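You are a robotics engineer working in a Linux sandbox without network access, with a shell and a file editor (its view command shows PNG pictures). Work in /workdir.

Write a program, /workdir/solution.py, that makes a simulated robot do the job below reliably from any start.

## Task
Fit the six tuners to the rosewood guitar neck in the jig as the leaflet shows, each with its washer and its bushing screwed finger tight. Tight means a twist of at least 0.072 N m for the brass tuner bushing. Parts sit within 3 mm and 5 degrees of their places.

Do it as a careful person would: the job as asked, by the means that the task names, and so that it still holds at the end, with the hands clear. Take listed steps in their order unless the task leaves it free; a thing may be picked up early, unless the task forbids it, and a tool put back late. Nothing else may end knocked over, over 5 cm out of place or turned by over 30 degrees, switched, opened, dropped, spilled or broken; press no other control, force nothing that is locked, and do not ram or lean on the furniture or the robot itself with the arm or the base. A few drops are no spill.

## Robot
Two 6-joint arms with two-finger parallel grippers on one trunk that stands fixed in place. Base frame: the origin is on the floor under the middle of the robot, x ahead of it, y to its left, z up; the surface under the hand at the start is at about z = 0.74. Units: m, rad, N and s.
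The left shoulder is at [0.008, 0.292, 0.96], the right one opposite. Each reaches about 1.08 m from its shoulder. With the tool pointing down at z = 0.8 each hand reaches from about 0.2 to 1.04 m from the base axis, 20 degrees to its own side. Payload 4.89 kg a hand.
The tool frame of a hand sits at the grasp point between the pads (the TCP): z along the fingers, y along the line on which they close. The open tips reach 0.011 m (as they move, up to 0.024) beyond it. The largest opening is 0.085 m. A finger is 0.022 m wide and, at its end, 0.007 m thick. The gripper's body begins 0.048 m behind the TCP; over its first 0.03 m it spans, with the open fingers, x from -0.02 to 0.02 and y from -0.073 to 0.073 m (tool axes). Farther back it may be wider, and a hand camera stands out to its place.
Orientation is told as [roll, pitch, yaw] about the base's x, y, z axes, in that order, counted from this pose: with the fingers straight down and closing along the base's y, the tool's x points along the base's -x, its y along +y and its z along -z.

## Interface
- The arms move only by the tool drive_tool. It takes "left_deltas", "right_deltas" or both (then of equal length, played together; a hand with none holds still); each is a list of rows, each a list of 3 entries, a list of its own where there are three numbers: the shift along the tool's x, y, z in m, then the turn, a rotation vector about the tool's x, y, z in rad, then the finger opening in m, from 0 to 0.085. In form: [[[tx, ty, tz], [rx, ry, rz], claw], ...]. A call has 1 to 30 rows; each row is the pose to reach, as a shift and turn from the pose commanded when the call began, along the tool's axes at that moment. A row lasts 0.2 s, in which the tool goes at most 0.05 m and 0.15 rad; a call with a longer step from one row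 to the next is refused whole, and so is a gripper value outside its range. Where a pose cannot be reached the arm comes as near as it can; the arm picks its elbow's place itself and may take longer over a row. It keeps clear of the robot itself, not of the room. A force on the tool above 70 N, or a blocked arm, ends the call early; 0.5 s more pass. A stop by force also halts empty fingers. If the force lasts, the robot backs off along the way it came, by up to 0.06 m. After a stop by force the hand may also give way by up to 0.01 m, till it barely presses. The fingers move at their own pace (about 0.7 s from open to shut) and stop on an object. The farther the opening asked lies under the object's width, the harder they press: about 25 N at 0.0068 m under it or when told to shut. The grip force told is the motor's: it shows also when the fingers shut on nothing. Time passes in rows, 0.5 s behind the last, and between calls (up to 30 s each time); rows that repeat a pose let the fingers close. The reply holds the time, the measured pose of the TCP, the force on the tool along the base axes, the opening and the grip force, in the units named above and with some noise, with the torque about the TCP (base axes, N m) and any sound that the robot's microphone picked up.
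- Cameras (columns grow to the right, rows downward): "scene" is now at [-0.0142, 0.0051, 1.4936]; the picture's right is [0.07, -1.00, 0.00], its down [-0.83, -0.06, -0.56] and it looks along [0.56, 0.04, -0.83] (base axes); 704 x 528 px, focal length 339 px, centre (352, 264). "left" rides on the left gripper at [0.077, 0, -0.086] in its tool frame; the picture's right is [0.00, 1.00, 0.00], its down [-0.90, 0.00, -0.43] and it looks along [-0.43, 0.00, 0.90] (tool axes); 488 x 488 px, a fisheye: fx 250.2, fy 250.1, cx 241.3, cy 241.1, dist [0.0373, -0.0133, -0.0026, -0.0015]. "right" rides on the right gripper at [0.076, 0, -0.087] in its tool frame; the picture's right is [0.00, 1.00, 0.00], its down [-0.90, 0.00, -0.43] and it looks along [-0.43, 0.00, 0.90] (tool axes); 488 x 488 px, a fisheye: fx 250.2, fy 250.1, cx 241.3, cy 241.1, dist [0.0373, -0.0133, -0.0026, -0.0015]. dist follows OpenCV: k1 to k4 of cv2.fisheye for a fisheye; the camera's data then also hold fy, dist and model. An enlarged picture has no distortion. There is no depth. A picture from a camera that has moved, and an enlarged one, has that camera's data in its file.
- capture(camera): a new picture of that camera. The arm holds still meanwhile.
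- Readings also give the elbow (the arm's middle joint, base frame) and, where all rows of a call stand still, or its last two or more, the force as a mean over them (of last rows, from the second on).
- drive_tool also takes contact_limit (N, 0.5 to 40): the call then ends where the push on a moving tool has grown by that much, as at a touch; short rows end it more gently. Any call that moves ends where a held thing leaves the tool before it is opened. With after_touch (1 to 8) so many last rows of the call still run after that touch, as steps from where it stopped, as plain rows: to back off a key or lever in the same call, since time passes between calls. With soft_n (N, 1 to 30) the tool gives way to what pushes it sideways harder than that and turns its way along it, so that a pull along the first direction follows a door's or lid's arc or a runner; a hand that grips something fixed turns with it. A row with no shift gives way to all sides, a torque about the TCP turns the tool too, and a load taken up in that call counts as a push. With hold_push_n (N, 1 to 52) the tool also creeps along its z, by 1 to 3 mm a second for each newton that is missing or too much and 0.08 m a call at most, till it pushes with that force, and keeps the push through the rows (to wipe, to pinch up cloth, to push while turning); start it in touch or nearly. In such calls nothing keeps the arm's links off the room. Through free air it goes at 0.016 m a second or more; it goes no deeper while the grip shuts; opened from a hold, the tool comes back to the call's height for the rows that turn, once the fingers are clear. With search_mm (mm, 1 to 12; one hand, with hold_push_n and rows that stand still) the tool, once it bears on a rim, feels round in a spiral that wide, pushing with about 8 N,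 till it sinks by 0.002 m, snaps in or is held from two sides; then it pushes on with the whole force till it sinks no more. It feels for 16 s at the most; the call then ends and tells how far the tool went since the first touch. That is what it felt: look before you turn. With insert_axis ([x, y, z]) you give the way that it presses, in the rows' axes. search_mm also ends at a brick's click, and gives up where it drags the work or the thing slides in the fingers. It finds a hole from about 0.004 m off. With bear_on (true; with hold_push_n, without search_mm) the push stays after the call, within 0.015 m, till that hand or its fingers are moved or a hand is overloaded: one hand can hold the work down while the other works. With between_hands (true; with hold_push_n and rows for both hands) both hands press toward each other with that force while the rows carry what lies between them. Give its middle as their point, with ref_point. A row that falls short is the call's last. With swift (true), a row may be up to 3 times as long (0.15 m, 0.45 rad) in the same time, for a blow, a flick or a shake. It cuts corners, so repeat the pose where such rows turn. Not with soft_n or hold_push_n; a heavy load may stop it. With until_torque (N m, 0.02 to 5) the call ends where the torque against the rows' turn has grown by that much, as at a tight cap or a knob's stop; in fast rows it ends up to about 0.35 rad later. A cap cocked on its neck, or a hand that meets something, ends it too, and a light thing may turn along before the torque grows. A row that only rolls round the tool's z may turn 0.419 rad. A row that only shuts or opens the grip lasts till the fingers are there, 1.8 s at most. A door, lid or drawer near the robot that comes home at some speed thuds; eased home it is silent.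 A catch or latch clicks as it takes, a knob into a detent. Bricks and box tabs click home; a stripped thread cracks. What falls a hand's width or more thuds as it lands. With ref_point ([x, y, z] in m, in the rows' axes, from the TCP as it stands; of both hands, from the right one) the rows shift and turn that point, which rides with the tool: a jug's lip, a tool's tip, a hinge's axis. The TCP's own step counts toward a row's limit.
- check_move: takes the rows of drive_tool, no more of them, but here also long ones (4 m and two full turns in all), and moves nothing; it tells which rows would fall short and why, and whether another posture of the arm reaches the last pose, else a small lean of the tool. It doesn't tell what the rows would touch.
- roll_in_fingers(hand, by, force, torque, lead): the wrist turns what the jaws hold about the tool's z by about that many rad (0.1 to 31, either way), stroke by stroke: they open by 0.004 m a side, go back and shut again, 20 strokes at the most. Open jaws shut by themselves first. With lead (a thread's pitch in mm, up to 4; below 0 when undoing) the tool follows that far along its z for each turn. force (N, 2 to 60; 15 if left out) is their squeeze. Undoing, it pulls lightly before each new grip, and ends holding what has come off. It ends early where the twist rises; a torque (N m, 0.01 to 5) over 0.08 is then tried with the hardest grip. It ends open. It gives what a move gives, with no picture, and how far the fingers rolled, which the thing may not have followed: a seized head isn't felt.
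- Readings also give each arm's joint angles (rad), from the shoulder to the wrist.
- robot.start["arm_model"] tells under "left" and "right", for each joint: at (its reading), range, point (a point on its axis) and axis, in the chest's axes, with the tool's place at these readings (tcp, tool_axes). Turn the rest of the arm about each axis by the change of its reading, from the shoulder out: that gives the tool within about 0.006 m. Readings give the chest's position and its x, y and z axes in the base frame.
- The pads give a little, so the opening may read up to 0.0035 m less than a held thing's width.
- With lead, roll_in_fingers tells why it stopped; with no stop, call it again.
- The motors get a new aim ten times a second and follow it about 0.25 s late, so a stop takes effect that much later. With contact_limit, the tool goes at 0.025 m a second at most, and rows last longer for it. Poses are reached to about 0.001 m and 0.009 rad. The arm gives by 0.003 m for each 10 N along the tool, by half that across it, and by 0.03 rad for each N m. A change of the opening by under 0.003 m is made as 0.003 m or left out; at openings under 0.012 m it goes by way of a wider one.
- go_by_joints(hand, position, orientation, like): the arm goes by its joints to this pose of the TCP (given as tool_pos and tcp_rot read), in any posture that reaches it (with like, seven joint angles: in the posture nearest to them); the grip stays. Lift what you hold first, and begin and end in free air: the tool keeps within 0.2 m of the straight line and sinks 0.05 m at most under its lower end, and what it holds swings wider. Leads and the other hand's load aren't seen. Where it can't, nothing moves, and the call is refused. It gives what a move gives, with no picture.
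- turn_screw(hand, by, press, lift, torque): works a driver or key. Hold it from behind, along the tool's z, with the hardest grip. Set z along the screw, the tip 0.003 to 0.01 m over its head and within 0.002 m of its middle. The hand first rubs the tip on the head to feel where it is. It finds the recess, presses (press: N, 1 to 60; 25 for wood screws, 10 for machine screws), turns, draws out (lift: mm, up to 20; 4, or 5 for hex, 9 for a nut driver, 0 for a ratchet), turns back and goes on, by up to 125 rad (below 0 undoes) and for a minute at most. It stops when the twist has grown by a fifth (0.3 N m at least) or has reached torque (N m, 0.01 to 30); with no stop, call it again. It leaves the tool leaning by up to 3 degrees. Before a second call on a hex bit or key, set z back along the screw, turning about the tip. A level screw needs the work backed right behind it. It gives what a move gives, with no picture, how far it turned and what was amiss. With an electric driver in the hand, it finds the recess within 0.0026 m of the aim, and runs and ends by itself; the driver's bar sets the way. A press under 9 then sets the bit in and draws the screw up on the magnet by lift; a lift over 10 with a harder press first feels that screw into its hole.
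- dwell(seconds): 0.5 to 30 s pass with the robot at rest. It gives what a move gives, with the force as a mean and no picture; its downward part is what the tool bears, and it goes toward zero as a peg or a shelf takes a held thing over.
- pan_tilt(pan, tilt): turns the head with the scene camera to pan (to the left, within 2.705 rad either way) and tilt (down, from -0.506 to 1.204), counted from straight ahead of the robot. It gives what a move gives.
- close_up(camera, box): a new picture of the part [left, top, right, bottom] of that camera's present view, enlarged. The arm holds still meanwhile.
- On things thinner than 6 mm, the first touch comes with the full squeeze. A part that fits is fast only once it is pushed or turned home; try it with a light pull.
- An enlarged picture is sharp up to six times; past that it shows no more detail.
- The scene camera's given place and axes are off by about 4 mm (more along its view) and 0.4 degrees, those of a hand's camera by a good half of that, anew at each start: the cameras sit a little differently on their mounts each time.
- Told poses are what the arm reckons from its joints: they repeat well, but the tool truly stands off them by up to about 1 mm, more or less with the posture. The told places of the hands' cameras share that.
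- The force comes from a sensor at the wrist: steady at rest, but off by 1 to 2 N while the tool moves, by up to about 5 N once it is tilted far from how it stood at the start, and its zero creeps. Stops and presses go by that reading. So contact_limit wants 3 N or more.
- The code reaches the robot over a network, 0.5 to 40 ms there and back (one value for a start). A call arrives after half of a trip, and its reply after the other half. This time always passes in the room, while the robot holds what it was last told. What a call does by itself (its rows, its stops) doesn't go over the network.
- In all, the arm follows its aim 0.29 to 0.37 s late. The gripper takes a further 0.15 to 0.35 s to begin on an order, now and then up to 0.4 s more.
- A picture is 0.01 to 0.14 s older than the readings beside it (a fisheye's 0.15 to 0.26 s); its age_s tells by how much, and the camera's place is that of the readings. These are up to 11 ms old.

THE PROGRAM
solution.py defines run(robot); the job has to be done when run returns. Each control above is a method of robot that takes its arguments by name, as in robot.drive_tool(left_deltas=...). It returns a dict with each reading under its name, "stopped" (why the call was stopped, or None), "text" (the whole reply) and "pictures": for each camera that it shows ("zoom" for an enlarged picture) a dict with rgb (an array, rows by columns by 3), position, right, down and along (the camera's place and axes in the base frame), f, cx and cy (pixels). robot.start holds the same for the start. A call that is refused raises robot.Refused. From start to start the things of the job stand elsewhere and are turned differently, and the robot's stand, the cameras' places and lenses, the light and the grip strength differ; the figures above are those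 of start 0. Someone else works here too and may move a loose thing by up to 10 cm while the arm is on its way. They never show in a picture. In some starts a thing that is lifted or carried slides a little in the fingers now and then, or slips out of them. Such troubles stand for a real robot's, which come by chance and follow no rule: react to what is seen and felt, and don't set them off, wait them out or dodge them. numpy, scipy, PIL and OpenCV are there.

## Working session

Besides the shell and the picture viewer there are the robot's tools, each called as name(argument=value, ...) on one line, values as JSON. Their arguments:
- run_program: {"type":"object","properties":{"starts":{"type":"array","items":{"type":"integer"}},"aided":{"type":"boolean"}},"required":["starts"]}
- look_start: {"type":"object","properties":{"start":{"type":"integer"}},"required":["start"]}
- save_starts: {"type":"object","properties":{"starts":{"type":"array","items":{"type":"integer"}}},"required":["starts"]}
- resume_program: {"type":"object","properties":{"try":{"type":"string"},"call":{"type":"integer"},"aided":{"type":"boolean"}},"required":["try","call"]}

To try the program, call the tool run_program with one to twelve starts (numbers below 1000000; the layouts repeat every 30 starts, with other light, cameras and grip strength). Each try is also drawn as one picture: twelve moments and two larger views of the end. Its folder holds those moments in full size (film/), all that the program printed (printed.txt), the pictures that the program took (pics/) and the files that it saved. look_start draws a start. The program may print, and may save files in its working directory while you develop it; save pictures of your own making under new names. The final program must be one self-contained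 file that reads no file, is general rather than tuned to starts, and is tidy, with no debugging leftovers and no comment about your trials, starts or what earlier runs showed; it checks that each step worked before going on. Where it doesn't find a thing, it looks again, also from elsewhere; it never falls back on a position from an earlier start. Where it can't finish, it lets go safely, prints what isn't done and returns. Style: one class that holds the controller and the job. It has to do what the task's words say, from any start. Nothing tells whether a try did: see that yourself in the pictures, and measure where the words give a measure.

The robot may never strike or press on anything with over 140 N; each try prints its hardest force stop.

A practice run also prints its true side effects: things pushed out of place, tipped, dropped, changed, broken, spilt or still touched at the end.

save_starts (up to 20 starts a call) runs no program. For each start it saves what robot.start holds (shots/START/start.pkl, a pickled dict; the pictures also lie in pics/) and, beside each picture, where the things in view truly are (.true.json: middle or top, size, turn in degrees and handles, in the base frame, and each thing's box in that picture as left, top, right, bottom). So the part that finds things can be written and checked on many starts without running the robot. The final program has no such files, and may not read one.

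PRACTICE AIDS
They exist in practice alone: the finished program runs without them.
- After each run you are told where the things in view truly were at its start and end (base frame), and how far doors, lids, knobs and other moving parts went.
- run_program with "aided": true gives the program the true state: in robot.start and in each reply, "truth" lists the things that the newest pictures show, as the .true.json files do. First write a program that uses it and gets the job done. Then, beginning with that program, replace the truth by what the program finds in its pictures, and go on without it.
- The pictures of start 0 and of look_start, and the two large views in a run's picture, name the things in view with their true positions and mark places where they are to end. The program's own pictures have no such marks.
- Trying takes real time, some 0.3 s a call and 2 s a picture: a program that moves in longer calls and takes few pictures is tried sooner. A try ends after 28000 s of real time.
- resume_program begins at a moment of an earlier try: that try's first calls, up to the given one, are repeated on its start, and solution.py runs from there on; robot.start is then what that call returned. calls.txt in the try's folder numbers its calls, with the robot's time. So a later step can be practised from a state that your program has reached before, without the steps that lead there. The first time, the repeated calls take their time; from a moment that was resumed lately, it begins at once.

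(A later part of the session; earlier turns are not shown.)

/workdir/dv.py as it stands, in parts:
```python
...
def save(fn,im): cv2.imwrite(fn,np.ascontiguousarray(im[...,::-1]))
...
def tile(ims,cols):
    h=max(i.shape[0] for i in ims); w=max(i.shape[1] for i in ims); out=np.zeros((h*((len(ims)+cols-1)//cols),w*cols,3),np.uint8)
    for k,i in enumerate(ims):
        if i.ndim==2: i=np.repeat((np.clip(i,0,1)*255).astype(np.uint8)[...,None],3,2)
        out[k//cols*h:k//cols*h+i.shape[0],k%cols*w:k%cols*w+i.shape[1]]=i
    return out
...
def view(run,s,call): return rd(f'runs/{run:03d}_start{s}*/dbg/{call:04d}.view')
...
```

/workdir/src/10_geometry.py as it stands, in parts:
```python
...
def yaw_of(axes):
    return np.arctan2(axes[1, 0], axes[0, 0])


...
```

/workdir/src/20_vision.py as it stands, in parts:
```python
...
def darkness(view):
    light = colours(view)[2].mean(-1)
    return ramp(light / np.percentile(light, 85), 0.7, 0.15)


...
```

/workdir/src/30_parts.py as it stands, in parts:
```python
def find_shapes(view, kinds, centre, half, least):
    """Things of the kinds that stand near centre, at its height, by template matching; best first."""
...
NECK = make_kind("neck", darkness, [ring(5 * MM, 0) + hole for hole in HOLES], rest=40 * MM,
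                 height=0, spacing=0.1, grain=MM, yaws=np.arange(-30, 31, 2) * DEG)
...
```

```bash
cd /workdir && cat src/00_head.py src/10_geometry.py src/20_vision.py
```

```text
from types import SimpleNamespace

import cv2
import numpy as np
from scipy.ndimage import gaussian_filter1d, map_coordinates
from scipy.spatial.transform import Rotation

MM = 0.001
DEG = np.pi / 180
UP = np.array([0.0, 0.0, 1.0])
LEFT, RIGHT = "left", "right"

FINGERS_DOWN = np.diag([-1.0, 1.0, -1.0])
TIP_REACH = np.array([[0, 12, 20, 30, 40, 60, 85], [24.1, 24.5, 24.3, 23.5, 22.4, 18.8, 10.9]]) * MM
TIP = 24.3 * MM * UP
WIDE = 85 * MM
WRIST_RANGE = 2.93
WRIST_OFFSET = 0.133
TABLE = 0.74
MOUNT_SPREAD = [3 * MM] * 3 + [0.3 * DEG] * 3
MOUNT_REACHES = np.array([7, 5, 4, 3, 2, 1, 0.6, 0.4, 0.4]) * MM
# ---------------------------------------------------------------- geometry

def turn(yaw=0.0, pitch=0.0, roll=0.0):
    return Rotation.from_euler("ZYX", [yaw, pitch, roll]).as_matrix()


def tool_axes(pose):
    """Axes of a tool pose [x, y, z, yaw, pitch, roll]; a positive pitch raises the camera."""
    return turn(*pose[3:]) @ FINGERS_DOWN


def rotation(vector):
    return Rotation.from_rotvec(vector).as_matrix()


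def make_pose(position, axes, near_yaw):
    yaw, pitch, roll = Rotation.from_matrix(axes @ FINGERS_DOWN).as_euler("ZYX")
    return np.array([*position, near_yaw + wrap(yaw - near_yaw), pitch, roll])


def pose_for(point, target, yaw, pitch=0.0):
    """The tool pose that puts a point of the tool's frame on the target."""
    return np.array([*(target - turn(yaw, pitch) @ FINGERS_DOWN @ point), yaw, pitch, 0.0])


def raised(pose, height):
    return pose + height * np.array([0, 0, 1, 0, 0, 0])


def yaw_of(axes):
    return np.arctan2(axes[1, 0], axes[0, 0])


def wrap(angle):
    return (angle + np.pi) % (2 * np.pi) - np.pi


def heading(yaw):
    return np.array([np.cos(yaw), np.sin(yaw), 0.0])


def tip_reach(opening):
    """How far the fingertips stand out beyond the TCP."""
    return float(np.interp(opening, *TIP_REACH))


def ring(radius, z, corners=24):
    a = np.arange(corners) * 2 * np.pi / corners
    return np.stack([radius * np.cos(a), radius * np.sin(a), np.full(corners, z)], 1)


def slab(length, width, rounding, heights, centre=(0.0, 0.0)):
    """Corner points of a rounded rectangle at each of the heights."""
    a = np.radians([q * 90 + d for q in range(4) for d in (1, 30, 60, 89)])
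    x = np.sign(np.cos(a)) * (length / 2 - rounding) + rounding * np.cos(a) + centre[0]
    y = np.sign(np.sin(a)) * (width / 2 - rounding) + rounding * np.sin(a) + centre[1]
    return np.vstack([np.stack([x, y, np.full(len(a), z)], 1) for z in heights])


def block(x, y, z):
    return np.array([[a, b, c] for a in x for b in y for c in z], float)


def placed(parts, position, axes):
    return [part @ axes.T + position for part in parts]


# ---------------------------------------------------------------- vision

def camera_axes(picture):
    u, _, v = np.linalg.svd(np.array([picture[k] for k in ("right", "down", "along")], float).T)
    return u @ v


def make_view(picture):
    return SimpleNamespace(
        rgb=np.asarray(picture["rgb"]), f=picture["f"], centre=np.array([picture["cx"], picture["cy"]], float),
        position=np.array(picture["position"], float), axes=camera_axes(picture), hand=[])


def mounted(view, mount):
    """The view of a hand's camera, set in its place on the tool."""
    position, axes = view.tool
    return SimpleNamespace(**{**vars(view), "position": position + axes @ mount[:3],
                              "axes": axes @ Rotation.from_rotvec(mount[3:]).as_matrix()})


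def fisheye_pixels(lens, rays):
    off_axis = np.hypot(rays[..., :1], rays[..., 1:2]) + 1e-9
    angle = np.arctan2(off_axis, rays[..., 2:])
    bent = angle * (1 + sum(k * angle ** (2 * n + 2) for n, k in enumerate(lens["dist"])))
    return rays[..., :2] / off_axis * bent * [lens["f"], lens["fy"]] + [lens["cx"], lens["cy"]]


def project(view, points):
    q = (np.asarray(points) - view.position) @ view.axes
    return view.f * q[..., :2] / np.maximum(q[..., 2:], 1e-3) + view.centre - 0.5


def on_plane(view, pixels, z):
    q = (np.asarray(pixels, float) + 0.5 - view.centre) / view.f
    rays = np.concatenate([q, np.ones_like(q[..., :1])], -1) @ view.axes.T
    return view.position + rays * (z - view.position[2]) / rays[..., 2:]


def plan_view(view, image, centre, half, step):
    """The image redrawn on the level plane through centre (rows along x, columns along y),
    and the place of each of its pixels."""
    nx, ny = (np.broadcast_to(half, 2) / step).astype(int)
    x, y = np.meshgrid(np.arange(-nx, nx + 1) * step, np.arange(-ny, ny + 1) * step, indexing="ij")
    grid = np.stack([x, y, np.zeros_like(x)], -1) + centre
    uv = project(view, grid).astype(np.float32)
    return cv2.remap(image, uv[..., 0], uv[..., 1], cv2.INTER_LINEAR), grid


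def colours(view, blur=0.8):
    """Log ratios of red and of blue to green, and the smoothed picture."""
    rgb = cv2.GaussianBlur(view.rgb.astype(np.float32), (0, 0), blur) + 5
    return np.log(rgb[..., 0] / rgb[..., 1]), np.log(rgb[..., 2] / rgb[..., 1]), rgb


def ramp(value, low, high):
    return np.clip((value - low) / (high - low), 0, 1).astype(np.float32)


def greyness(view):
    red, blue, _ = colours(view)
    return ramp(np.hypot(red - 0.01, 0.7 * (blue + 0.03)), 0.24, 0.08)


def greenness(view):
    red, blue, _ = colours(view, 1.2)
    return ramp(red, -0.04, -0.16) * ramp(blue, 0.08, -0.02) * ramp(blue, -0.6, -0.45)


def brassiness(view):
    red, blue, _ = colours(view)
    return ramp(blue + 0.5 * np.maximum(red, 0), -0.35, -0.75) * ramp(red, 0.75, 0.55)


def paintedness(view):
    rgb = colours(view)[2]
    paint = rgb[..., 0] - 2 * rgb[..., 1] + rgb[..., 2]
    return ramp(paint, 0, max(np.percentile(paint, 97), 30))


def darkness(view):
    light = colours(view)[2].mean(-1)
    return ramp(light / np.percentile(light, 85), 0.7, 0.15)


def inside(polygon, pixels):
    """Depth of the pixels in a convex polygon that cv2.convexHull has ordered."""
    side = np.roll(polygon, -1, 0) - polygon
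    inward = np.stack([-side[:, 1], side[:, 0]], 1) / (np.linalg.norm(side, axis=1)[:, None] + 1e-9)
    return (pixels @ inward.T - (polygon * inward).sum(1)).min(1)


def outline(view, parts, hiding, spacing=5.0):
    """Samples on the visible outline of convex parts: the two corners that each lies between,
    its share of the way from the first to the second, and its outward normal."""
    corners = [project(view, part) for part in parts + hiding]
    hulls = [cv2.convexHull(c.astype(np.float32), returnPoints=False)[:, 0] for c in corners]
    samples, offset = [], 0
    for k, (uv, hull) in enumerate(zip(corners[:len(parts)], hulls)):
        after = np.roll(hull, -1)
        side = uv[after] - uv[hull]
        length = np.linalg.norm(side, axis=1) + 1e-9
        way = np.linspace(0, length.sum(), int(np.clip(length.sum() / spacing, 12, 120)), endpoint=False)
        n = np.searchsorted(np.cumsum(length), way, side="right")
        share = (way - np.cumsum(length)[n] + length[n]) / length[n]
        pixels = uv[hull[n]] + side[n] * share[:, None]
        seen = np.ones(len(n), bool)
        for j in range(len(corners)):
            if j != k:
                seen &= inside(corners[j][hulls[j]], pixels) < -2
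        normal = np.stack([side[n, 1], -side[n, 0]], 1) / length[n, None]
        samples.append([a[seen] for a in (hull[n] + offset, after[n] + offset, share, normal)])
        offset += len(uv)
    return [np.concatenate(column) for column in zip(*samples)]


def find_edges(image, pixels, normals, reach):
    """Offset along each normal at which the image falls most steeply, and that fall."""
    way = np.arange(-reach - 3, reach + 3.01, 0.5)
    spots = pixels[:, None] + way[None, :, None] * normals[:, None]
    profile = map_coordinates(image, [spots[..., 1], spots[..., 0]], order=1, cval=np.nan)
    fall = -gaussian_filter1d(profile, 2, axis=1, order=1)[:, 5:-5] * 8
    in_picture = np.isfinite(profile[:, len(way) // 2])
    fall, way = np.nan_to_num(fall), way[5:-5]
    best = (fall * (1 - 0.4 * (way / reach) ** 2))[:, 1:-1].argmax(1) + 1
    before, peak, after = (fall[np.arange(len(best)), best + d] for d in (-1, 0, 1))
    fine = np.clip(0.5 * (before - after) / np.minimum(before - 2 * peak + after, -1e-9), -1, 1)
    return way[best] + 0.5 * fine, peak, in_picture


def fit_outlines(images, scene, guess, spread, reaches, contrast=0.12):
    """Fit parameters so that modelled outlines lie on the edges of the images.

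    scene(parameters) gives for each image its view, the convex parts that stand out in it and
    the parts that may hide them. spread is how far each parameter may be off its guess, and
    reaches are the search widths of the rounds in metres. Returns the parameters and, for each
    image, the share of the outline that was found in place."""
    guess, spread = np.array(guess, float), np.array(spread, float)
    x, shares = guess.copy(), []

    def sampled(parameters, samples):
        spots = []
        for (view, parts, _), (first, second, share, _) in zip(scene(parameters), samples):
            uv = project(view, np.vstack(parts))
            spots.append(uv[first] + (uv[second] - uv[first]) * share[:, None])
        return spots

    for reach in reaches:
        sights = scene(x)
        samples = [outline(*sight) for sight in sights]
        spots = sampled(x, samples)
        offsets, weights, shares = [], [], []
        for image, (view, parts, _), sample, pixels in zip(images, sights, samples, spots):
            scale = view.f / max((np.vstack(parts).mean(0) - view.position) @ view.axes[:, 2], 0.02)
            width = max(2.5, reach * scale)
            offset, fall, in_picture = find_edges(image, pixels, sample[3], width)
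            offsets.append(offset)
            weights.append(np.where(fall > contrast, 1 / (0.3 * width), 0))
            hits = (fall > contrast) & (abs(offset) < max(1.5, 0.0004 * scale))
            shares.append(hits.sum() / max(in_picture.sum(), 0.5 * len(hits), 1))
        offsets, weights = np.concatenate(offsets), np.concatenate(weights)
        normals, spots = np.vstack([s[3] for s in samples]), np.vstack(spots)
        slopes = np.stack([((np.vstack(sampled(x + 0.01 * step, samples)) - spots) * normals).sum(1) * 100
                           for step in np.diag(spread)], 1)
        change = np.zeros(len(x))
        for _ in range(8):
            w = weights ** 2 / (1 + (weights * (offsets - slopes @ change)) ** 2) ** 2
            change = np.linalg.solve(slopes.T @ (slopes * w[:, None]) + np.eye(len(x)),
                                     slopes.T @ (w * offsets) + (guess - x) / spread)
        x = x + change * spread
    return x, shares


def silhouette(view, parts):
    mask = np.zeros(view.rgb.shape[:2], np.uint8)
    for part in parts:
        hull = cv2.convexHull(np.clip(project(view, part), -2000, 2000).astype(np.float32))
        cv2.fillConvexPoly(mask, np.round(hull * 16).astype(np.int32), 1, cv2.LINE_8, 4)
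    return mask
```

```bash
cd /workdir && cat src/30_parts.py src/50_control.py
```

```text
def find_shapes(view, kinds, centre, half, least):
    """Things of the kinds that stand near centre, at its height, by template matching; best first."""
    lift, step = kinds[0].height * UP, kinds[0].grain
    plan, grid = plan_view(view, kinds[0].tint(view), centre + lift, half, step)
    slant = (centre - view.position) / (centre - view.position)[2]
    size = int(1.25 * max(np.linalg.norm(np.vstack(k.solid), axis=1).max() for k in kinds) / step)
    plan = cv2.copyMakeBorder(plan, size, size, size, size, cv2.BORDER_CONSTANT)
    trials = [(kind, yaw) for kind in kinds for yaw in kind.yaws]
    score, choice = np.full(grid.shape[:2], -1.0), np.zeros(grid.shape[:2], int)
    for k, (kind, yaw) in enumerate(trials):
        shape = np.zeros((2 * size + 1, 2 * size + 1), np.uint8)
        for part in placed(kind.solid, -lift, turn(yaw)):
            corners = (part - part[:, 2:] * slant)[:, 1::-1] / step + size
            cv2.fillConvexPoly(shape, cv2.convexHull(np.round(corners * 16).astype(np.int32)), 1, cv2.LINE_8, 4)
        rim = cv2.dilate(shape, np.ones((3, 3), np.uint8), iterations=max(2, size // 8))
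        pattern = np.where(shape, 1 / shape.sum(), -1.0 * rim / (rim.sum() - shape.sum()))
        result = cv2.matchTemplate(plan, pattern.astype(np.float32), cv2.TM_CCORR)
        choice[result > score] = k
        score = np.maximum(score, result)
    things = []
    while score.max() > least:
        best = np.unravel_index(score.argmax(), score.shape)
        kind, yaw = trials[choice[best]]
        things.append(make_thing(kind, grid[best] - lift, turn(yaw), score[best]))
        score[np.linalg.norm(grid - grid[best], axis=-1) < kind.spacing] = -1
    return things


def refine(thing, views, spread, reaches, frame=np.eye(3)):
    """The thing fitted to its outlines in the views. spread is how far it may be shifted (mm) and turned
    (degrees) along the frame's axes; its score becomes the least share of outline found in a view."""
    kind = thing.kind
    groups = [(parts, sign) for parts, sign in ((kind.edged, 1), (kind.holes, -1)) if parts]

    def moved(x):
        return thing.position + frame @ x[:3], rotation(frame @ x[3:]) @ thing.axes

    def scene(x):
        pose = moved(x)
        return [(view, placed(parts, *pose), placed(kind.plain, *pose) + view.hand)
                for view in views for parts, _ in groups]

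    images = [sign * tint for tint in map(kind.tint, views) for _, sign in groups]
    spread = np.maximum(spread, 1e-3) * np.repeat([MM, DEG], 3)
    x, shares = fit_outlines(images, scene, np.zeros(6), spread, np.array(reaches) * MM)
    return make_thing(kind, *moved(x), np.reshape(shares, (len(views), -1)).mean(1).min())


def crossing(first, second):
    """Where a thing is that two views, each paired with its match, have found in an assumed plane."""
    lift = first[1].kind.height * UP
    across, sums = np.eye(3) * 1e-3, first[1].position * 1e-3
    for view, thing in (first, second):
        ray = thing.position + lift - view.position
        flat = np.eye(3) - np.outer(ray, ray) / (ray @ ray)
        across, sums = across + flat, sums + flat @ thing.position
    return np.linalg.solve(across, sums)


def make_thing(kind, position, axes, score=0.0):
    return SimpleNamespace(kind=kind, position=position, axes=axes, score=score)


def point_of(thing, point):
    return thing.position + thing.axes @ point


# ---------------------------------------------------------------- the parts

def finger_pads(opening):
    face = slab(22 * MM, 37.5 * MM, 3.7 * MM, [0], (0, tip_reach(opening) - 18.75 * MM))[:, [0, 2, 1]]
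    return [np.vstack([face + [0, side * (opening / 2 + back), 0] for back in (0, 6.5 * MM)]) for side in (-1, 1)]


def finger_links(opening):
    tip = tip_reach(opening) * UP
    backs = [block((-13, 13), (5 * side, 20 * side), (-30, 3)) * MM + [0, side * opening / 2, 0] for side in (-1, 1)]
    return [part + tip for part in backs + [block((-13, 13), (-60, 60), (-45, -36)) * MM]]


def make_kind(name, tint, edged=(), holes=(), plain=(), solid=None, rest=0.0, **search):
    """What a sort of thing looks like. In the image that tint makes, its edged parts are bright, its
    holes are dark and its plain parts only hide. Its solid parts make the template, which is sought
    at the given yaws and grain in the plane at its height; two such things lie spacing apart, and
    rest above the mat when they are loose."""
    return SimpleNamespace(name=name, tint=tint, edged=list(edged), holes=list(holes), plain=list(plain),
                           solid=solid or [*edged, *plain], rest=rest, **search)


def tuner_kind(name, side):
    """A tuner with its origin under the middle of its body and its key toward -x."""
    body = slab(20.8 * MM, 19.9 * MM, 0.8 * MM, [10.1 * MM])
    key = slab(14 * MM, 18 * MM, 5 * MM, [5.9 * MM, 10.7 * MM], (-25.3 * MM, -4 * MM * side))
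    shaft = slab(10 * MM, 4 * MM, 0.5 * MM, [7 * MM, 9 * MM], (-14.5 * MM, -4 * MM * side))
    foot = np.array([1.5 * MM, 2 * MM * side, 0])
    post = np.vstack([ring(3 * MM, 10 * MM), ring(3 * MM, 38 * MM)]) + foot
    return make_kind(name, greyness, [body, key], plain=[shaft, post], foot=foot,
                     height=10 * MM, spacing=26 * MM, grain=MM, yaws=np.arange(0, 360, 8) * DEG)


BASS = tuner_kind("bass tuner", 1)
TREBLE = tuner_kind("treble tuner", -1)

PLATE_HEIGHT = 28.4 * MM
POCKET_DEPTH = 4 * MM
POCKETS = [np.array([25.5 * row, 44.0 * place, 0]) * MM for row in (-1, 1) for place in (-1, 0, 1)]
PLATE = make_kind(
    "jig", paintedness, holes=[slab(21.8 * MM, 20.9 * MM, 0.7 * MM, [0], pocket[:2]) for pocket in POCKETS],
    height=0, spacing=0.1, grain=2 * MM, yaws=np.arange(-30, 31, 2) * DEG,
    solid=[block(x, (-68, 68), [0]) * MM for x in ((-40, -36.5), (-14.5, 14.5), (36.5, 40))]
    + [block((-40, 40), y, [0]) * MM for y in ((-68, -54.5), (-33.5, -10.5), (10.5, 33.5), (54.5, 68))])

HOLES = [np.array([24.0 * row, 44.0 * place, 0]) * MM for row in (-1, 1) for place in (-1, 0, 1)]
NECK = make_kind("neck", darkness, [ring(5 * MM, 0) + hole for hole in HOLES], rest=40 * MM,
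                 height=0, spacing=0.1, grain=MM, yaws=np.arange(-30, 31, 2) * DEG)
NECK_SEAT = np.array([0, 2, 20]) * MM
NECK_GRIPS = {LEFT: (-105 * MM, 43.5 * MM), RIGHT: (-435 * MM, 52.5 * MM)}
NECK_TILES = [(0.13, 0), (0.13, 0.18), (0.13, -0.18), (-0.1, 0)]

FAMILIES = {kind.name: family for family in ([BASS, TREBLE], [NECK]) for kind in family}
TUNER_TILES = [(-0.09, 0.15), (0.09, 0.17), (-0.09, 0.36), (0.11, 0.36), (-0.12, -0.07)]


def make_grasp(point, turned, pitch, opening, width, hover, corner=0.0):
    """How a thing is taken: the point of it for the fingertips, the tool's yaw against the thing's, its
    pitch, the opening before and after, the height from which it comes down, and how far the lower
    corner of leaning fingertips stands off the point."""
    return SimpleNamespace(point=np.array(point, float), turned=turned, pitch=pitch, opening=opening, width=width,
                           hover=hover, corner=corner)


class TunerFitter:
    """Drives the two arms and their cameras, and fits the tuners to the neck with them."""

    def __init__(self, robot):
        self.robot = robot
        self.now = robot.start
        self.base, self.lens, self.mount, self.aim, self.claw = {}, {}, {}, {}, {}
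        for hand in (LEFT, RIGHT):
            self.base[hand] = np.add(self.now["chest position"], self.now["arm_model"][hand]["point"][0])
            self.aim[hand] = pose = self.pose(hand)
            self.claw[hand] = WIDE
            self.lens[hand] = lens = self.now["pictures"][hand]
            axes = tool_axes(pose)
            self.mount[hand] = np.r_[(lens["position"] - pose[:3]) @ axes,
                                     Rotation.from_matrix(axes.T @ camera_axes(lens)).as_rotvec()]
        self.floor = TABLE + 0.01
        self.jig = None
        self.seen = []
        self.done = []

    # ------------------------------------------------------------ moving

    def call(self, name, **arguments):
        reply = getattr(self.robot, name)(**arguments)
        if "left_tool_pos" in reply:
            self.now = reply
        return reply

    def pose(self, hand):
        """The measured pose, with the yaw counted on through half turns as the wrist stands."""
        roll, pitch, yaw = self.now[hand + "_tcp_rot"]
        joints = self.now[hand + "_joint angles"]
        wound = (joints[6] - joints[0]) * (1 if hand == LEFT else -1)
        return np.array([*self.now[hand + "_tool_pos"], wound + wrap(yaw - wound), pitch, roll])

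    def width(self, hand):
        return self.now[hand + "_width"]

    def distance(self, hand, spot):
        return np.linalg.norm((spot - self.base[hand])[:2])

    def outward(self, hand, spot):
        x, y, _ = spot - self.base[hand]
        return np.arctan2(y, x)

    def wrist_yaw(self, hand, spot, yaw, period=2 * np.pi):
        """Of the yaws a period apart, the one nearest to the middle of the wrist's range over the spot."""
        skew = np.arcsin(min(WRIST_OFFSET / self.distance(hand, spot), 0.7))
        middle = self.outward(hand, spot) + (skew if hand == LEFT else -skew)
        return middle + np.clip((yaw - middle + period / 2) % period - period / 2, -WRIST_RANGE, WRIST_RANGE)

    def rows(self, hand, poses):
        start, axes = self.aim[hand][:3], tool_axes(self.aim[hand])
        rows, last = [], np.zeros(3)
        for pose in poses:
            short = Rotation.from_matrix(axes.T @ tool_axes(pose)).as_rotvec()
            long = short * (1 - 2 * np.pi / max(np.linalg.norm(short), 1e-9))
            last = long if np.linalg.norm(long - last) < np.linalg.norm(short - last) - 1 else short
            rows.append([((pose[:3] - start) @ axes).tolist(), last.tolist(), self.claw[hand]])
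        return rows

    def drive(self, goals, step=0.04, hold=0, **options):
        """Take the hands to their goal poses along straight lines; False if something stopped them."""
        starts = {hand: self.aim[hand] for hand in goals}
        ways = {hand: goals[hand] - starts[hand] for hand in goals}
        count = int(max(max(np.linalg.norm(way[:3]) / step, abs(way[3:]).sum() / 0.14) for way in ways.values())) + 1
        shares = np.r_[np.arange(1, count + 1) / count, np.ones(hold)]
        for first in range(0, len(shares), 20):
            paths = {hand: starts[hand] + np.outer(shares[first:first + 20], ways[hand]) for hand in goals}
            deltas = {hand + "_deltas": self.rows(hand, path) for hand, path in paths.items()}
            stopped = self.call("drive_tool", **deltas, **options)["stopped"]
            for hand, path in paths.items():
                start, way, pose = starts[hand], ways[hand], self.pose(hand)
                got = (pose - start)[:3] @ way[:3] / max(way[:3] @ way[:3], 1e-9)
                self.aim[hand] = start + np.clip(got, 0, 1) * way if stopped else path[-1]
                if np.linalg.norm((pose - self.aim[hand])[:3]) > 8 * MM or abs(pose - self.aim[hand])[3:].max() > 0.05:
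                    self.aim[hand], stopped = pose, True
            if stopped:
                return False
        return True

    def move(self, hand, pose, **options):
        if not self.drive({hand: pose}, **options):
            raise RuntimeError(f"the {hand} arm was stopped on its way")

    def lift(self, hand, height, **options):
        self.move(hand, raised(self.aim[hand], height), **options)

    def route(self, hand, pose):
        """Corners of the way to a pose that stays over all that stands on the mat."""
        here, there = self.aim[hand], np.array(pose)
        if np.linalg.norm((there - here)[:2]) < 0.01 and abs(there - here)[3:].max() < 0.1:
            return [there]
        clear = self.floor + 0.11
        return ([raised(here, clear - here[2])] * int(here[2] < clear - 0.01)
                + [raised(there, clear - there[2])] * int(there[2] < clear - 0.01) + [there])

    def travel(self, hand, pose, claw=None):
        *corners, goal = self.route(hand, pose)
        for k, corner in enumerate(corners):
            if k and claw is not None:
                self.claw[hand] = claw
            self.move(hand, corner)
        if claw is not None:
            self.claw[hand] = claw
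        self.move(hand, goal, hold=3)

    def in_reach(self, hand, *poses):
        path, last = [], self.aim[hand]
        for pose in self.route(hand, poses[0]) + list(poses[1:]):
            count = int(abs(pose - last)[3:].sum() / 0.7) + 1
            path += [last + (pose - last) * (k + 1) / count for k in range(count)]
            last = pose
        return "fall short" not in self.call("check_move", **{hand + "_deltas": self.rows(hand, path)})["text"]

    def settle(self, hand, point, target):
        """Bring a point of the tool's frame onto the target. The arm moves in steps of a millimetre,
        so a slight lean makes up what is left of the way."""
        upright = tool_axes(self.aim[hand])
        lever = upright @ point
        leaned = np.zeros(3)
        for _ in range(7):
            pose = self.pose(hand)
            miss = target - pose[:3] - tool_axes(pose) @ point
            if np.linalg.norm(miss[:2]) < 0.3 * MM and abs(miss[2]) < 0.8 * MM:
                return
            steps = np.round((miss + leaned) / MM) * MM
            leaned = (miss + leaned - steps) * [1, 1, 0]
            lean = np.cross(UP, leaned) / min(lever[2], -0.02)
            self.move(hand, make_pose(self.aim[hand][:3] + steps, rotation(lean) @ upright, pose[3]), hold=2)

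    def feel_down(self, hand, depth, limit=3.0, step=1.5 * MM):
        """Go down until the hand, or what it holds, touches; False if nothing did."""
        return not self.drive({hand: raised(self.aim[hand], -depth)}, step=step, contact_limit=limit)

    def set_claw(self, openings):
        self.claw.update(openings)
        for hold in (0, 2):
            self.drive({hand: self.aim[hand] for hand in openings}, hold=hold)

    def park(self, hand):
        rest = np.array([0.42, 0.45 if hand == LEFT else -0.45, 1.05, 0, 0, 0])
        if np.linalg.norm(self.aim[hand] - rest) > 0.02:
            self.travel(hand, rest)

    def make_room(self, hand):
        self.park(RIGHT if hand == LEFT else LEFT)

    # ------------------------------------------------------------ looking

    def look(self, hand, spot, radius):
        """An enlarged picture of the hand's camera that shows the spot and this much round it."""
        pose, lens, mount = self.pose(hand), self.lens[hand], self.mount[hand]
        axes = tool_axes(pose)
        rays = ((ring(radius, 0, 8) + spot - pose[:3]) @ axes - mount[:3]) @ rotation(mount[3:])
        pixels = fisheye_pixels(lens, rays)
        size = lens["rgb"].shape[0]
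        half = np.clip(np.ptp(pixels, axis=0).max() / 2, size / 12, size / 3)
        middle = np.clip((pixels.min(0) + pixels.max(0)) / 2, half, size - half)
        reply = self.call("close_up", camera=hand, box=np.r_[middle - half, middle + half].tolist())
        view = make_view(reply["pictures"]["zoom"])
        view.tool, view.opening = (pose[:3], axes), self.width(hand)
        view.hand = placed(finger_pads(view.opening) + finger_links(view.opening), *view.tool)
        return mounted(view, mount)

    def viewpoint(self, hand, spot, distance, yaw=None):
        """A pose from which the camera looks down on the spot, past the fingers. Very near the arm's
        base and very far from it the hand leans, so that it gets there."""
        lean = np.interp(self.distance(hand, spot), [0.16, 0.33, 0.72, 1.0], [25, 0, 0, -30]) * DEG
        yaw = self.outward(hand, spot) if yaw is None else yaw
        aside = 8 * DEG
        sight = self.mount[hand][:3] + distance * np.array([-np.sin(aside), 0, np.cos(aside)])
        return pose_for(sight, spot, yaw, aside + lean * np.cos(yaw - self.outward(hand, spot)))

    def look_down(self, hand, spot, distance, radius):
        self.make_room(hand)
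        self.travel(hand, self.viewpoint(hand, spot, distance))
        return self.look(hand, spot, radius)
```

```bash
cd /workdir && cat src/55_setup.py src/60_handling.py src/65_tuners.py src/70_neck.py src/85_job.py src/90_run.py; cat devtail.py build.py dm.py dv.py
```

```text
    # ------------------------------------------------------------ getting ready

    def find_jig(self):
        """Find the jig's red plate with the head's camera, then with the left hand's."""
        middle = np.array([0.6, 0.0, self.floor + PLATE_HEIGHT])
        for pan, tilt in ((0, 1.0), (0.4, 0.9), (-0.4, 0.9), (0, 0.7)):
            for hand in (LEFT, RIGHT):
                self.park(hand)
            self.call("pan_tilt", pan=pan, tilt=tilt)
            view = make_view(self.call("capture", camera="scene")["pictures"]["scene"])
            for guess in find_shapes(view, [PLATE], middle, (0.4, 0.6), 0.3)[:2]:
                near = self.look_down(LEFT, guess.position, 0.28, 0.12)
                found = find_shapes(near, [PLATE], guess.position, 0.11, 0.5)
                if found:
                    self.jig = refine(found[0], [near], (5, 5, 3, 0, 0, 2), (4, 3, 2, 1))
                    return
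        raise RuntimeError("the jig is nowhere to be seen")

    def on_mat(self, x, y):
        """The point of the mat at this offset from the jig's plate."""
        return point_of(self.jig, [x, y, 0]) * [1, 1, 0] + self.floor * UP

    def calibrate_left(self):
        """Fit the left camera's place on its hand, and the jig's place, to views from several sides.
        A light touch on the plate tells its height."""
        views = []
        for turned, before, height in ((-90, 65, 70), (-90, 0, 70), (90, 65, 70), (90, 0, 70), (0, 65, 60), (0, 0, 50)):
            point = np.array([before, 0, height]) * MM
            self.travel(LEFT, pose_for(point, self.jig.position, yaw_of(self.jig.axes) + turned * DEG), WIDE)
            views.append(self.look(LEFT, self.jig.position, 0.065))
        self.set_claw({LEFT: 12 * MM})
        if not self.feel_down(LEFT, 0.045, step=MM):
            raise RuntimeError("the jig's plate is not where it was seen")
        level = self.pose(LEFT)[2] - TIP[2]
        self.lift(LEFT, 0.03)

        def scene(x):
            return [(mounted(view, x[:6]), placed(PLATE.holes, [*x[6:8], level], turn(x[8])), view.hand) for view in views]

        guess = [*self.mount[LEFT], *self.jig.position[:2], yaw_of(self.jig.axes)]
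        x, shares = fit_outlines([-paintedness(view) for view in views], scene, guess,
                                 MOUNT_SPREAD + [6 * MM, 6 * MM, DEG], MOUNT_REACHES)
        if np.median(shares) < 0.6:
            raise RuntimeError("the left camera's views of the jig do not agree")
        self.mount[LEFT] = x[:6]
        self.jig = make_thing(PLATE, np.array([*x[6:8], level]), turn(x[8]))
        self.floor = level - PLATE_HEIGHT
        self.note("jig", self.jig.position * 1000, x[8])  #dev

    def calibrate_right(self):
        """Fit the right camera's place on its hand to views of the fingers over the mat."""
        spot = self.on_mat(-0.12, -0.3) + 0.08 * UP
        self.make_room(RIGHT)
        self.travel(RIGHT, pose_for(TIP, spot, self.outward(RIGHT, spot), 20 * DEG))
        views = []
        for opening in (45 * MM, 14 * MM):
            self.set_claw({RIGHT: opening})
            views.append(self.look(RIGHT, spot + 5 * MM * UP, opening / 2 + 14 * MM))

        def scene(x):
            return [(mounted(view, x[:6]), placed(finger_pads(view.opening + x[6]), *view.tool), view.hand[2:])
                    for view in views]

        x, shares = fit_outlines([greyness(view) for view in views], scene, [*self.mount[RIGHT], 0],
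                                 MOUNT_SPREAD + [0.3 * MM], MOUNT_REACHES)
        if np.mean(shares) < 0.5:
            raise RuntimeError("the right camera does not show the fingers clearly")
        self.mount[RIGHT] = x[:6]

    # ------------------------------------------------------------ finding, taking and putting

    def hand_for(self, spot):
        return LEFT if self.distance(LEFT, spot) < 0.82 or self.distance(LEFT, spot) < self.distance(RIGHT, spot) + 0.1 else RIGHT

    def candidates(self, kinds, tiles):
        """Loose things of the kinds: those seen before, then those that a look at each tile shows."""
        for tile in [None, *tiles]:
            if tile is not None:
                spot = self.on_mat(*tile) + kinds[0].rest * UP
                view = self.look_down(self.hand_for(spot), spot, 0.33, 0.15)
                family = FAMILIES[kinds[0].name]
                self.seen = [thing for thing in self.seen
                             if not any(thing.kind is kind for kind in family) or abs(thing.position - spot).max() > 0.12]
                self.seen += [thing for thing in find_shapes(view, family, spot, 0.135, 0.6) if self.is_loose(thing)]
                self.note("seen", [(t.kind.name, t.position.round(3).tolist(), round(t.score, 2)) for t in self.seen])  #dev
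            while True:
                wanted = [k for k, thing in enumerate(self.seen) if thing.kind.name in [kind.name for kind in kinds]]
                if not wanted:
                    break
                yield self.seen.pop(wanted[0])

    def is_loose(self, thing):
        x, y, _ = (thing.position - self.jig.position) @ self.jig.axes
        return (abs(x) > 0.04 or abs(y) > 0.068) and all(
            np.linalg.norm(thing.position - other.position) > 8 * MM for other in self.seen)

    def match(self, view, kinds, spot, half):
        found = find_shapes(view, kinds, spot, half, 0.5)
        return min(found, key=lambda thing: np.linalg.norm(thing.position - spot) - 0.1 * thing.score, default=None)

    def find(self, kinds, tiles, radius=0.05):
        """A loose thing of the kinds as seen from close above, with the hand that sees it and that view."""
        for guess in self.candidates(kinds, tiles):
            hand = self.hand_for(guess.position)
            view = self.look_down(hand, guess.position, 0.21, radius)
            thing = self.match(view, FAMILIES[guess.kind.name], guess.position, 0.04)
            if thing and thing.kind.name in [kind.name for kind in kinds]:
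                return hand, refine(thing, [view], (2, 2, 0, 0, 0, 8), (2, 1.5, 1, 0.5)), view
        raise LookupError(f"no loose {kinds[0].name} is to be seen")

    def grasp_pose(self, hand, thing, grasp):
        """Where the tool stands for a grasp: the lowest edge of the fingertips is level with its point."""
        spot = point_of(thing, grasp.point)
        yaw = self.wrist_yaw(hand, spot, yaw_of(thing.axes) + grasp.turned)
        return pose_for(TIP + [-np.sign(grasp.pitch) * grasp.corner, 0, 0], spot, yaw, grasp.pitch)

    def choose(self, hand, thing, grasps):
        for grasp in grasps:
            pose = self.grasp_pose(hand, thing, grasp)
            if self.in_reach(hand, raised(pose, grasp.hover), raised(pose, -0.012)):
                return grasp
        raise LookupError(f"the {thing.kind.name} is out of reach")

    def take(self, hand, thing, above, grasp):
        """Grip and lift a thing that was seen from above; returns its pose in the tool's frame."""
        self.travel(hand, raised(self.grasp_pose(hand, thing, grasp), grasp.hover), grasp.opening)
        view = self.look(hand, thing.position + thing.kind.height * UP, 0.04)
        again = self.match(view, [thing.kind], thing.position, 0.03)
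        if again is None:
            raise LookupError(f"the {thing.kind.name} is no longer there")
        thing = make_thing(thing.kind, crossing((above, thing), (view, again)), thing.axes)
        thing = refine(thing, [above, view], (2, 2, 3, 0, 0, 5), (2, 1.5, 1, 0.5, 0.4))
        self.note("level", (thing.position[2] - self.floor) * 1000)  #dev
        if abs(thing.position[2] - self.floor) < 3.5 * MM:
            thing.position[2] = self.floor
            thing = refine(thing, [above, view], (1, 1, 0, 0, 0, 2), (1, 0.5))
        self.note("take", thing.kind.name, thing.position * 1000, yaw_of(thing.axes) / DEG, thing.score)  #dev
        if thing.score < 0.4:
            raise LookupError(f"the {thing.kind.name} has moved")
        pose = self.grasp_pose(hand, thing, grasp)
        self.move(hand, raised(pose, grasp.hover))
        self.feel_down(hand, grasp.hover, step=4 * MM)
        if self.pose(hand)[2] > pose[2] + 2 * MM:
            raise LookupError(f"something is in the way of the {thing.kind.name}")
        held = self.to_tool(hand, thing)
        held.position[1] -= point_of(held, grasp.point)[1]
        self.set_claw({hand: 0.0})
        self.check_grip(hand, grasp)
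        self.lift(hand, grasp.hover, step=0.02, hold=2)
        self.check_grip(hand, grasp)
        return held

    def check_grip(self, hand, grasp):
        if not grasp.width - 3.5 * MM < self.width(hand) < grasp.width + 1.5 * MM:
            raise LookupError("the fingers do not hold the part")

    def to_tool(self, hand, thing):
        pose = self.pose(hand)
        axes = tool_axes(pose)
        return make_thing(thing.kind, (thing.position - pose[:3]) @ axes, axes.T @ thing.axes, thing.score)

    def from_tool(self, hand, held):
        pose = self.pose(hand)
        axes = tool_axes(pose)
        return make_thing(held.kind, pose[:3] + axes @ held.position, axes @ held.axes, held.score)

    def in_hand(self, hand, held, radius):
        """The pose of a held thing in the tool's frame, as the camera sees it now."""
        thing = self.from_tool(hand, held)
        view = self.look(hand, point_of(thing, np.vstack(held.kind.edged).mean(0)), radius)
        return self.to_tool(hand, refine(thing, [view], (1.5, 0.5, 0.3, 0.3, 1, 3), (3, 2, 1, 0.5, 0.4), view.tool[1]))

    def carrying_pose(self, held, position, axes, near_yaw):
        """The tool pose that gives a held thing this position and these axes."""
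        tool = axes @ held.axes.T
        return make_pose(position - tool @ held.position, tool, near_yaw)

    def release(self, hand, opening, height):
        self.set_claw({hand: opening})
        self.lift(hand, height, step=0.02)

    def free_spot(self, near, room):
        """The point of the mat nearest to a wish that has this much bare mat all round it."""
        view = self.look_down(LEFT, near, 0.33, 0.16)
        bare, grid = plan_view(view, greenness(view), near, 0.15, 2 * MM)
        clear = cv2.distanceTransform(np.pad(bare > 0.5, 1).astype(np.uint8), cv2.DIST_L2, 5)[1:-1, 1:-1] * 2 * MM
        cramped = np.maximum(0, 0.33 - np.linalg.norm((grid - self.base[LEFT])[..., :2], axis=-1))
        cost = np.linalg.norm(grid - near, axis=-1) + 30 * np.maximum(0, room - clear) + 10 * cramped
        return grid[np.unravel_index(cost.argmin(), cost.shape)]

    # ------------------------------------------------------------ the tuners

    def fit_tuner(self, place):
        pocket = POCKETS[place]
        kind, turned = (BASS, 0.0) if pocket[0] < 0 else (TREBLE, np.pi)
        hand, tuner, above = self.find([kind], TUNER_TILES)
        by_body = make_grasp([0, 0, 5.5 * MM], turned, 0, 26 * MM, 19.5 * MM, 40 * MM)
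        outward = self.outward(hand, tuner.position) - yaw_of(tuner.axes)
        by_post = [make_grasp(kind.foot + 22 * MM * UP, outward + yaw * DEG, pitch * DEG, 20 * MM, 6 * MM, 30 * MM)
                   for pitch in (20, 32, 40) for yaw in (0, 25, -25)]
        grasp = self.choose(hand, tuner, [by_body] * (hand == LEFT) + by_post)
        if grasp is not by_body:
            spot = self.free_spot(self.on_mat(0, 0.13), 45 * MM)
            held = self.take(hand, tuner, above, grasp)
            self.put_down(hand, held, spot, grasp)
            return False
        held = self.take(hand, tuner, above, grasp)
        rim, axes = point_of(self.jig, pocket), self.jig.axes @ turn(turned)
        self.travel(LEFT, self.carrying_pose(held, rim + 12 * MM * UP, axes, 0.0))
        self.check_grip(LEFT, grasp)
        held = self.in_hand(LEFT, held, 0.03)
        self.move(LEFT, self.carrying_pose(held, rim + 2 * MM * UP, axes, 0.0), hold=2)
        self.settle(LEFT, held.position, rim + 2 * MM * UP)
        self.feel_down(LEFT, POCKET_DEPTH + 4 * MM)
        pose = self.pose(LEFT)
        self.note("depth", (pose[:3] + tool_axes(pose) @ held.position - rim) * 1000)  #dev
        self.release(LEFT, grasp.opening, 45 * MM)
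        view = self.look_down(LEFT, rim, 0.19, 0.04)
        seated = refine(make_thing(kind, rim - POCKET_DEPTH * UP, axes), [view], (2, 2, 0, 0, 0, 4), (3, 2, 1, 0.5))
        self.note("seated", (seated.position - rim) * 1000, wrap(yaw_of(seated.axes) - yaw_of(axes)) / DEG, seated.score)  #dev
        return True

    def put_down(self, hand, held, spot, grasp):
        """Stand a held thing on a spot, as it stood before."""
        pose = pose_for(held.position, spot, self.outward(hand, spot), grasp.pitch)
        self.travel(hand, raised(pose, 8 * MM))
        self.feel_down(hand, 12 * MM)
        self.release(hand, grasp.opening, grasp.hover)
        self.seen.insert(0, make_thing(held.kind, spot, np.eye(3)))

    # ------------------------------------------------------------ the neck

    def lower_neck(self):
        _, neck, above = self.find([NECK], NECK_TILES, 0.075)
        neck = refine(neck, [above], (1, 1, 2, 0, 0, 1), (1, 0.5, 0.4))
        grasps = {}
        for hand, (along, width) in NECK_GRIPS.items():
            turned = -90 * DEG if hand == LEFT else 90 * DEG
            grasps[hand] = self.choose(hand, neck, [
                make_grasp([0, along, -15 * MM], turned, pitch * DEG, width + 16 * MM, width, 60 * MM)
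                for pitch in (0, -12, -24)])
            self.travel(hand, raised(self.grasp_pose(hand, neck, grasps[hand]), 0.04), grasps[hand].opening)
        view = self.look(LEFT, neck.position, 0.06)
        neck = refine(neck, [above, view], (2, 2, 2, 0, 0, 1), (2, 1, 0.5, 0.4))
        self.note("neck", neck.position * 1000, yaw_of(neck.axes), neck.score)  #dev
        if neck.score < 0.5:
            raise LookupError("the neck has moved")
        poses = {hand: self.grasp_pose(hand, neck, grasp) for hand, grasp in grasps.items()}
        if not self.drive(poses, step=4 * MM, contact_limit=4):
            raise LookupError("something is in the way of the neck")
        self.set_claw({LEFT: 0.0, RIGHT: 0.0})
        for hand, grasp in grasps.items():
            self.check_grip(hand, grasp)
        held = self.to_tool(LEFT, neck)
        seat = make_thing(NECK, point_of(self.jig, NECK_SEAT), self.jig.axes)
        over = make_thing(NECK, seat.position + 33 * MM * UP, seat.axes)
        self.carry_neck(neck, make_thing(NECK, neck.position + (over.position - neck.position + 8 * MM) * UP, neck.axes))
        self.carry_neck(self.from_tool(LEFT, held), make_thing(NECK, over.position + 8 * MM * UP, over.axes))
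        for _ in range(4):
            neck = self.from_tool(LEFT, held)
            view = self.look(LEFT, point_of(neck, [0, -0.022, 0]), 0.04)
            neck = refine(neck, [view], (2, 2, 2, 0.3, 1, 0.5), (3, 2, 1, 0.5, 0.4))
            held = self.to_tool(LEFT, neck)
            miss = neck.position - over.position
            self.note("neck miss", miss * 1000, Rotation.from_matrix(neck.axes @ over.axes.T).as_rotvec() * 1000, neck.score)  #dev
            if np.linalg.norm(miss[:2]) < 0.6 * MM and abs(miss[2]) < 2 * MM:
                break
            self.carry_neck(neck, over)
        self.drive({hand: raised(self.aim[hand], -0.038) for hand in grasps}, step=1.5 * MM, contact_limit=8)
        self.note("neck down", (self.from_tool(LEFT, held).position - seat.position) * 1000)  #dev
        self.set_claw({hand: grasp.opening for hand, grasp in grasps.items()})
        self.drive({hand: raised(self.aim[hand], 0.05) for hand in grasps}, step=0.02)
        view = self.look_down(LEFT, seat.position, 0.19, 0.07)

    def carry_neck(self, neck, goal):
        """Move both hands so that the neck between them goes from one pose to another, kept level."""
        turned = wrap(yaw_of(goal.axes) - yaw_of(neck.axes))
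        goals = {hand: np.r_[goal.position + turn(turned) @ (aim[:3] - neck.position), aim[3:] + [turned, 0, 0]]
                 for hand, aim in self.aim.items()}
        if not self.drive(goals, step=0.015, hold=3):
            raise RuntimeError("the neck was stopped on its way")

    # ------------------------------------------------------------ the job

    def insist(self, step, *place):
        """Repeat a step until it tells that it is done."""
        if (step.__name__, place) in self.done: return  #dev
        for _ in range(8):
            self.checkpoint((step.__name__, place))  #dev
            try:
                if step(*place) is not False:
                    self.done.append((step.__name__, place))  #dev
                    return
            except (LookupError, RuntimeError) as trouble:
                self.note("TROUBLE", trouble)  #dev
                self.recover()
        raise RuntimeError("gave up")

    def recover(self):
        for hand in (LEFT, RIGHT):
            if self.claw[hand] == 0:
                self.set_claw({hand: 30 * MM})

    def work(self):
        self.insist(self.find_jig)
        self.insist(self.calibrate_left)
        self.insist(self.calibrate_right)
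        for place in range(6):
            self.insist(self.fit_tuner, place)
        self.insist(self.lower_neck)
        self.checkpoint("end")  #dev


def run(robot):
    TunerFitter(robot).work()


# ======================================================== development harness
import pickle, base64, zlib, os, time, traceback
np.set_printoptions(precision=4, suppress=True, linewidth=200)
_trace = open('trace.txt', 'w')
def _say(*a): print(*a, file=_trace, flush=True)
os.makedirs('dbg', exist_ok=True)
_count = [0]
def _dump(o): return zlib.compress(pickle.dumps(o), 1)
_fit = fit_outlines
def fit_outlines(images, scene, guess, spread, reaches, **k):
    x, shares = _fit(images, scene, guess, spread, reaches, **k)
    ims = {}
    for view, parts, hiding in scene(x):
        im = ims.setdefault(id(view.rgb), view.rgb.copy())
        a, b, s, n = outline(view, parts, hiding, 4); uv = project(view, np.vstack(parts))
        for u, v in np.round(uv[a] + (uv[b] - uv[a]) * s[:, None]).astype(int):
            if 0 <= u < im.shape[1] and 0 <= v < im.shape[0]: im[v, u] = (255, 0, 255)
    _count[0] += 1
    cv2.imwrite(f'dbg/{_calls[0]:04d}_{_count[0]}.jpg', np.hstack(list(ims.values()))[..., ::-1], [1, 92])
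    _say(f'   fit {_calls[0]:04d}_{_count[0]}', np.round((x - np.array(guess)) * 1000, 2), np.round(shares, 2))
    return x, shares
_calls = [0]
class Dev(TunerFitter):
    def call(self, name, **a):
        _calls[0] += 1
        r = super().call(name, **a)
        o = {k: v for k, v in a.items() if 'deltas' not in k and k != 'box'}
        line = f'{_calls[0]} {self.now["clock"]} {name} {o or ""}'
        for h in (LEFT, RIGHT):
            if name != 'check_move' and (h + '_deltas' in a or a.get('hand') == h):
                n = self.now
                line += f' {h[0]} {np.round(self.pose(h) * 1000, 1)} w{n[h + "_width"] * 1000:.1f} g{n[h + "_finger_force"]} F{n[h + "_wrist_force"]} M{n[h + "_moment"]}'
        extra = [l for l in r['text'].split('\n') if not l.startswith(('clock', 'left_', 'right_', 'chest', 'head pan', 'left joints', 'right joints'))]
        if name not in ('close_up', 'capture'): line += ' | ' + ' '.join(extra)[:330].replace('the force on the tool changed by as much as was asked; the commanded pose now lies on the row\'s line, as far along as the tool got', 'TOUCH')
        _say(line)
        return r
    def look(self, *a):
        v = super().look(*a)
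        open(f'dbg/{_calls[0]:04d}.view', 'wb').write(_dump(v))
        return v
    def note(self, *a): _say('>>', *a)
    def keep(self, name, *o): open(f'dbg/{name}.pkl', 'wb').write(_dump(o))
    def checkpoint(self, name):
        st = {k: v for k, v in vars(self).items() if k not in ('robot', 'now')}
        st['lens'] = {h: {**l, 'rgb': np.zeros((l['rgb'].shape[0], 0))} for h, l in self.lens.items()}
        f = open(f'dbg/{_calls[0]:04d}.state', 'wb'); p = _P(f); p.dump((st, _calls[0])); f.close()
        _say('== checkpoint', _calls[0], name)
_KINDS = {v.name: v for v in list(globals().values()) if isinstance(v, SimpleNamespace) and hasattr(v, 'tint')}
class _P(pickle.Pickler):
    def persistent_id(self, o): return o.name if isinstance(o, SimpleNamespace) and hasattr(o, 'tint') else None
class _U(pickle.Unpickler):
    def persistent_load(self, n): return _KINDS[n]
def run(robot):
    import io
    if _STATE:
        job = Dev.__new__(Dev); st, _calls[0] = _U(io.BytesIO(base64.b64decode(_STATE))).load()
        vars(job).update(st); job.robot = robot; job.now = robot.start
        if 'left_tool_pos' not in job.now: job.now = robot.dwell(seconds=0.5)
    else: job = Dev(robot)
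    try: _MAIN(job)
    except Exception: _say(traceback.format_exc()); raise
def _MAIN(job): job.work()
"""build.py [final | state-file] [extra.py]"""
import sys,glob,base64,re
src=''.join(open(f).read() for f in sorted(glob.glob('/workdir/src/*.py')))
a=sys.argv[1:]
if a[:1]==['final']:
    out=''.join(l for l in src.splitlines(True) if not l.rstrip().endswith('#dev'))
else:
    st=[x for x in a if x.endswith('.state')]; ex=[x for x in a if x.endswith('.py')]
    out=src+open('/workdir/devtail.py').read()+'_STATE=%r\n'%(base64.b64encode(open(st[0],'rb').read()).decode() if st else '')+''.join(open(x).read() for x in ex)
compile(out,'solution.py','exec'); open('/workdir/solution.py','w').write(out); print(len(out.splitlines()),'lines')
"""dm.py run start cols scale calls... : montage of debug fits/views"""
from dv import *
run,s,cols,sc=int(sys.argv[1]),sys.argv[2],int(sys.argv[3]),float(sys.argv[4]); ims=[]
d=sorted(glob.glob(f'runs/{run:03d}_start{s}/dbg')+glob.glob(f'runs/{run:03d}_start{s}_*/dbg'))[0]
for c in sys.argv[5:]:
    if c.endswith('v'): got=[rd(f'{d}/{int(c[:-1]):04d}.view').rgb]
    else:
        fs=sorted(glob.glob(f'{d}/{int(c):04d}_*.jpg'),key=lambda f:int(f.split('_')[-1][:-4]))
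        if fs: im=cv2.imread(fs[-1])[...,::-1]; got=[im[:,k:k+488] for k in range(0,im.shape[1],488)]
        else: got=[rd(f'{d}/{int(c):04d}.view').rgb]
    for g in got:
        g=cv2.resize(np.ascontiguousarray(g),None,fx=sc,fy=sc,interpolation=cv2.INTER_AREA); cv2.putText(g,c,(4,14),0,.5,(255,255,0),1); ims.append(g)
save('v/a.png',tile(ims,cols))
import pickle,glob,json,sys,os
for _f in sorted(glob.glob('/workdir/src/[0-4]*.py')): exec(open(_f).read())
np.set_printoptions(precision=4,suppress=True,linewidth=170)
def load(run,s='*'): return pickle.load(open(glob.glob(f'runs/{run:03d}_start{s}/log.pkl')[0],'rb'))
def save(fn,im): cv2.imwrite(fn,np.ascontiguousarray(im[...,::-1]))
def draw(view,parts,hiding=[],k=1,im=None,col=(255,0,255)):
    if im is None: im=cv2.resize(view.rgb,None,fx=k,fy=k,interpolation=cv2.INTER_CUBIC)
    a,b,s,n=outline(view,parts,hiding,3); uv=project(view,np.vstack(parts)); P=uv[a]+(uv[b]-uv[a])*s[:,None]
    for p in (P+.5)*k-.5:
        x,y=int(round(p[0])),int(round(p[1]))
        if 0<=x<im.shape[1] and 0<=y<im.shape[0]: im[y:y+(k>1)+1,x:x+(k>1)+1]=col
    return im
def tile(ims,cols):
    h=max(i.shape[0] for i in ims); w=max(i.shape[1] for i in ims); out=np.zeros((h*((len(ims)+cols-1)//cols),w*cols,3),np.uint8)
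    for k,i in enumerate(ims):
        if i.ndim==2: i=np.repeat((np.clip(i,0,1)*255).astype(np.uint8)[...,None],3,2)
        out[k//cols*h:k//cols*h+i.shape[0],k%cols*w:k%cols*w+i.shape[1]]=i
    return out
import zlib
def rd(fn): return pickle.loads(zlib.decompress(open(glob.glob(fn)[0],'rb').read()))
def view(run,s,call): return rd(f'runs/{run:03d}_start{s}*/dbg/{call:04d}.view')
def truth(s):
    th={}
    for f in glob.glob(f'shots/{s%30}/pics/*.true.json'):
        for t in json.load(open(f))['things']: th[(t['name'],tuple(t['centre']))]=t
    return list(th.values())
```

```bash
cd /workdir && sed -n 1,16p runs/012_start0/trace.txt | cut -c1-220; ls runs/012_start0/dbg | head -8
```

```text
== checkpoint 208 ('lower_neck', ())
209 286.5 drive_tool  l [ 671.3  129.  1024.2 -445.   138.    -2. ] w26.0 g0.0 F[-0.5, -0.1, -0.8] M[0.03, -0.06, -0.01] | 
210 286.5 close_up {'camera': 'left'}
>> seen [('neck', [0.614, 0.155, 0.789], np.float64(0.65))]
211 288.6 drive_tool  l [ 668.4  130.8  904.1 -445.   138.    -2. ] w26.0 g0.1 F[-0.7, -0.2, 0.6] M[0.05, -0.1, -0.02] | 
212 288.6 close_up {'camera': 'left'}
213 291.2 drive_tool  l [ 675.6  325.3 1024.1 -154.   140.    -3. ] w26.0 g0.0 F[-0.2, -0.1, 0.0] M[0.03, -0.03, 0.0] | 
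214 291.2 close_up {'camera': 'left'}
>> seen []
215 294.5 drive_tool  l [ 664.8  -63.  1024.1 -674.   140.     4. ] w26.0 g0.1 F[-0.5, 0.1, 0.1] M[-0.01, -0.09, 0.02] | 
216 294.5 close_up {'camera': 'left'}
>> seen []
217 297.5 drive_tool  l [ 434.2  116.7 1023.8 -681.   140.     2. ] w26.0 g0.0 F[0.3, -0.3, 0.4] M[0.04, 0.02, 0.01] | 
218 297.5 close_up {'camera': 'left'}
>> seen []
>> TROUBLE no loose neck is to be seen
0208.state
0210.view
0212.view
0214.view
0216.view
0218.state
0218.view
0220.view
```

```bash
cd /workdir && cat > t.py <<'E'
from dv import *
ims=[]
for c in (210,212):
    v=view(12,0,c); ims+= [v.rgb, darkness(v)]
    print([(t.position,yaw_of(t.axes),t.score) for t in find_shapes(v,[NECK],np.array([.614,.155,.789]),0.04,0.2)])
save('v/a.png',tile(ims,2))
E
python3 t.py
```

```text
[(array([0.614, 0.155, 0.789]), np.float64(0.0), np.float64(0.25413814187049866))]
[(array([0.614, 0.155, 0.789]), np.float64(0.0), np.float64(0.30247825384140015))]
```

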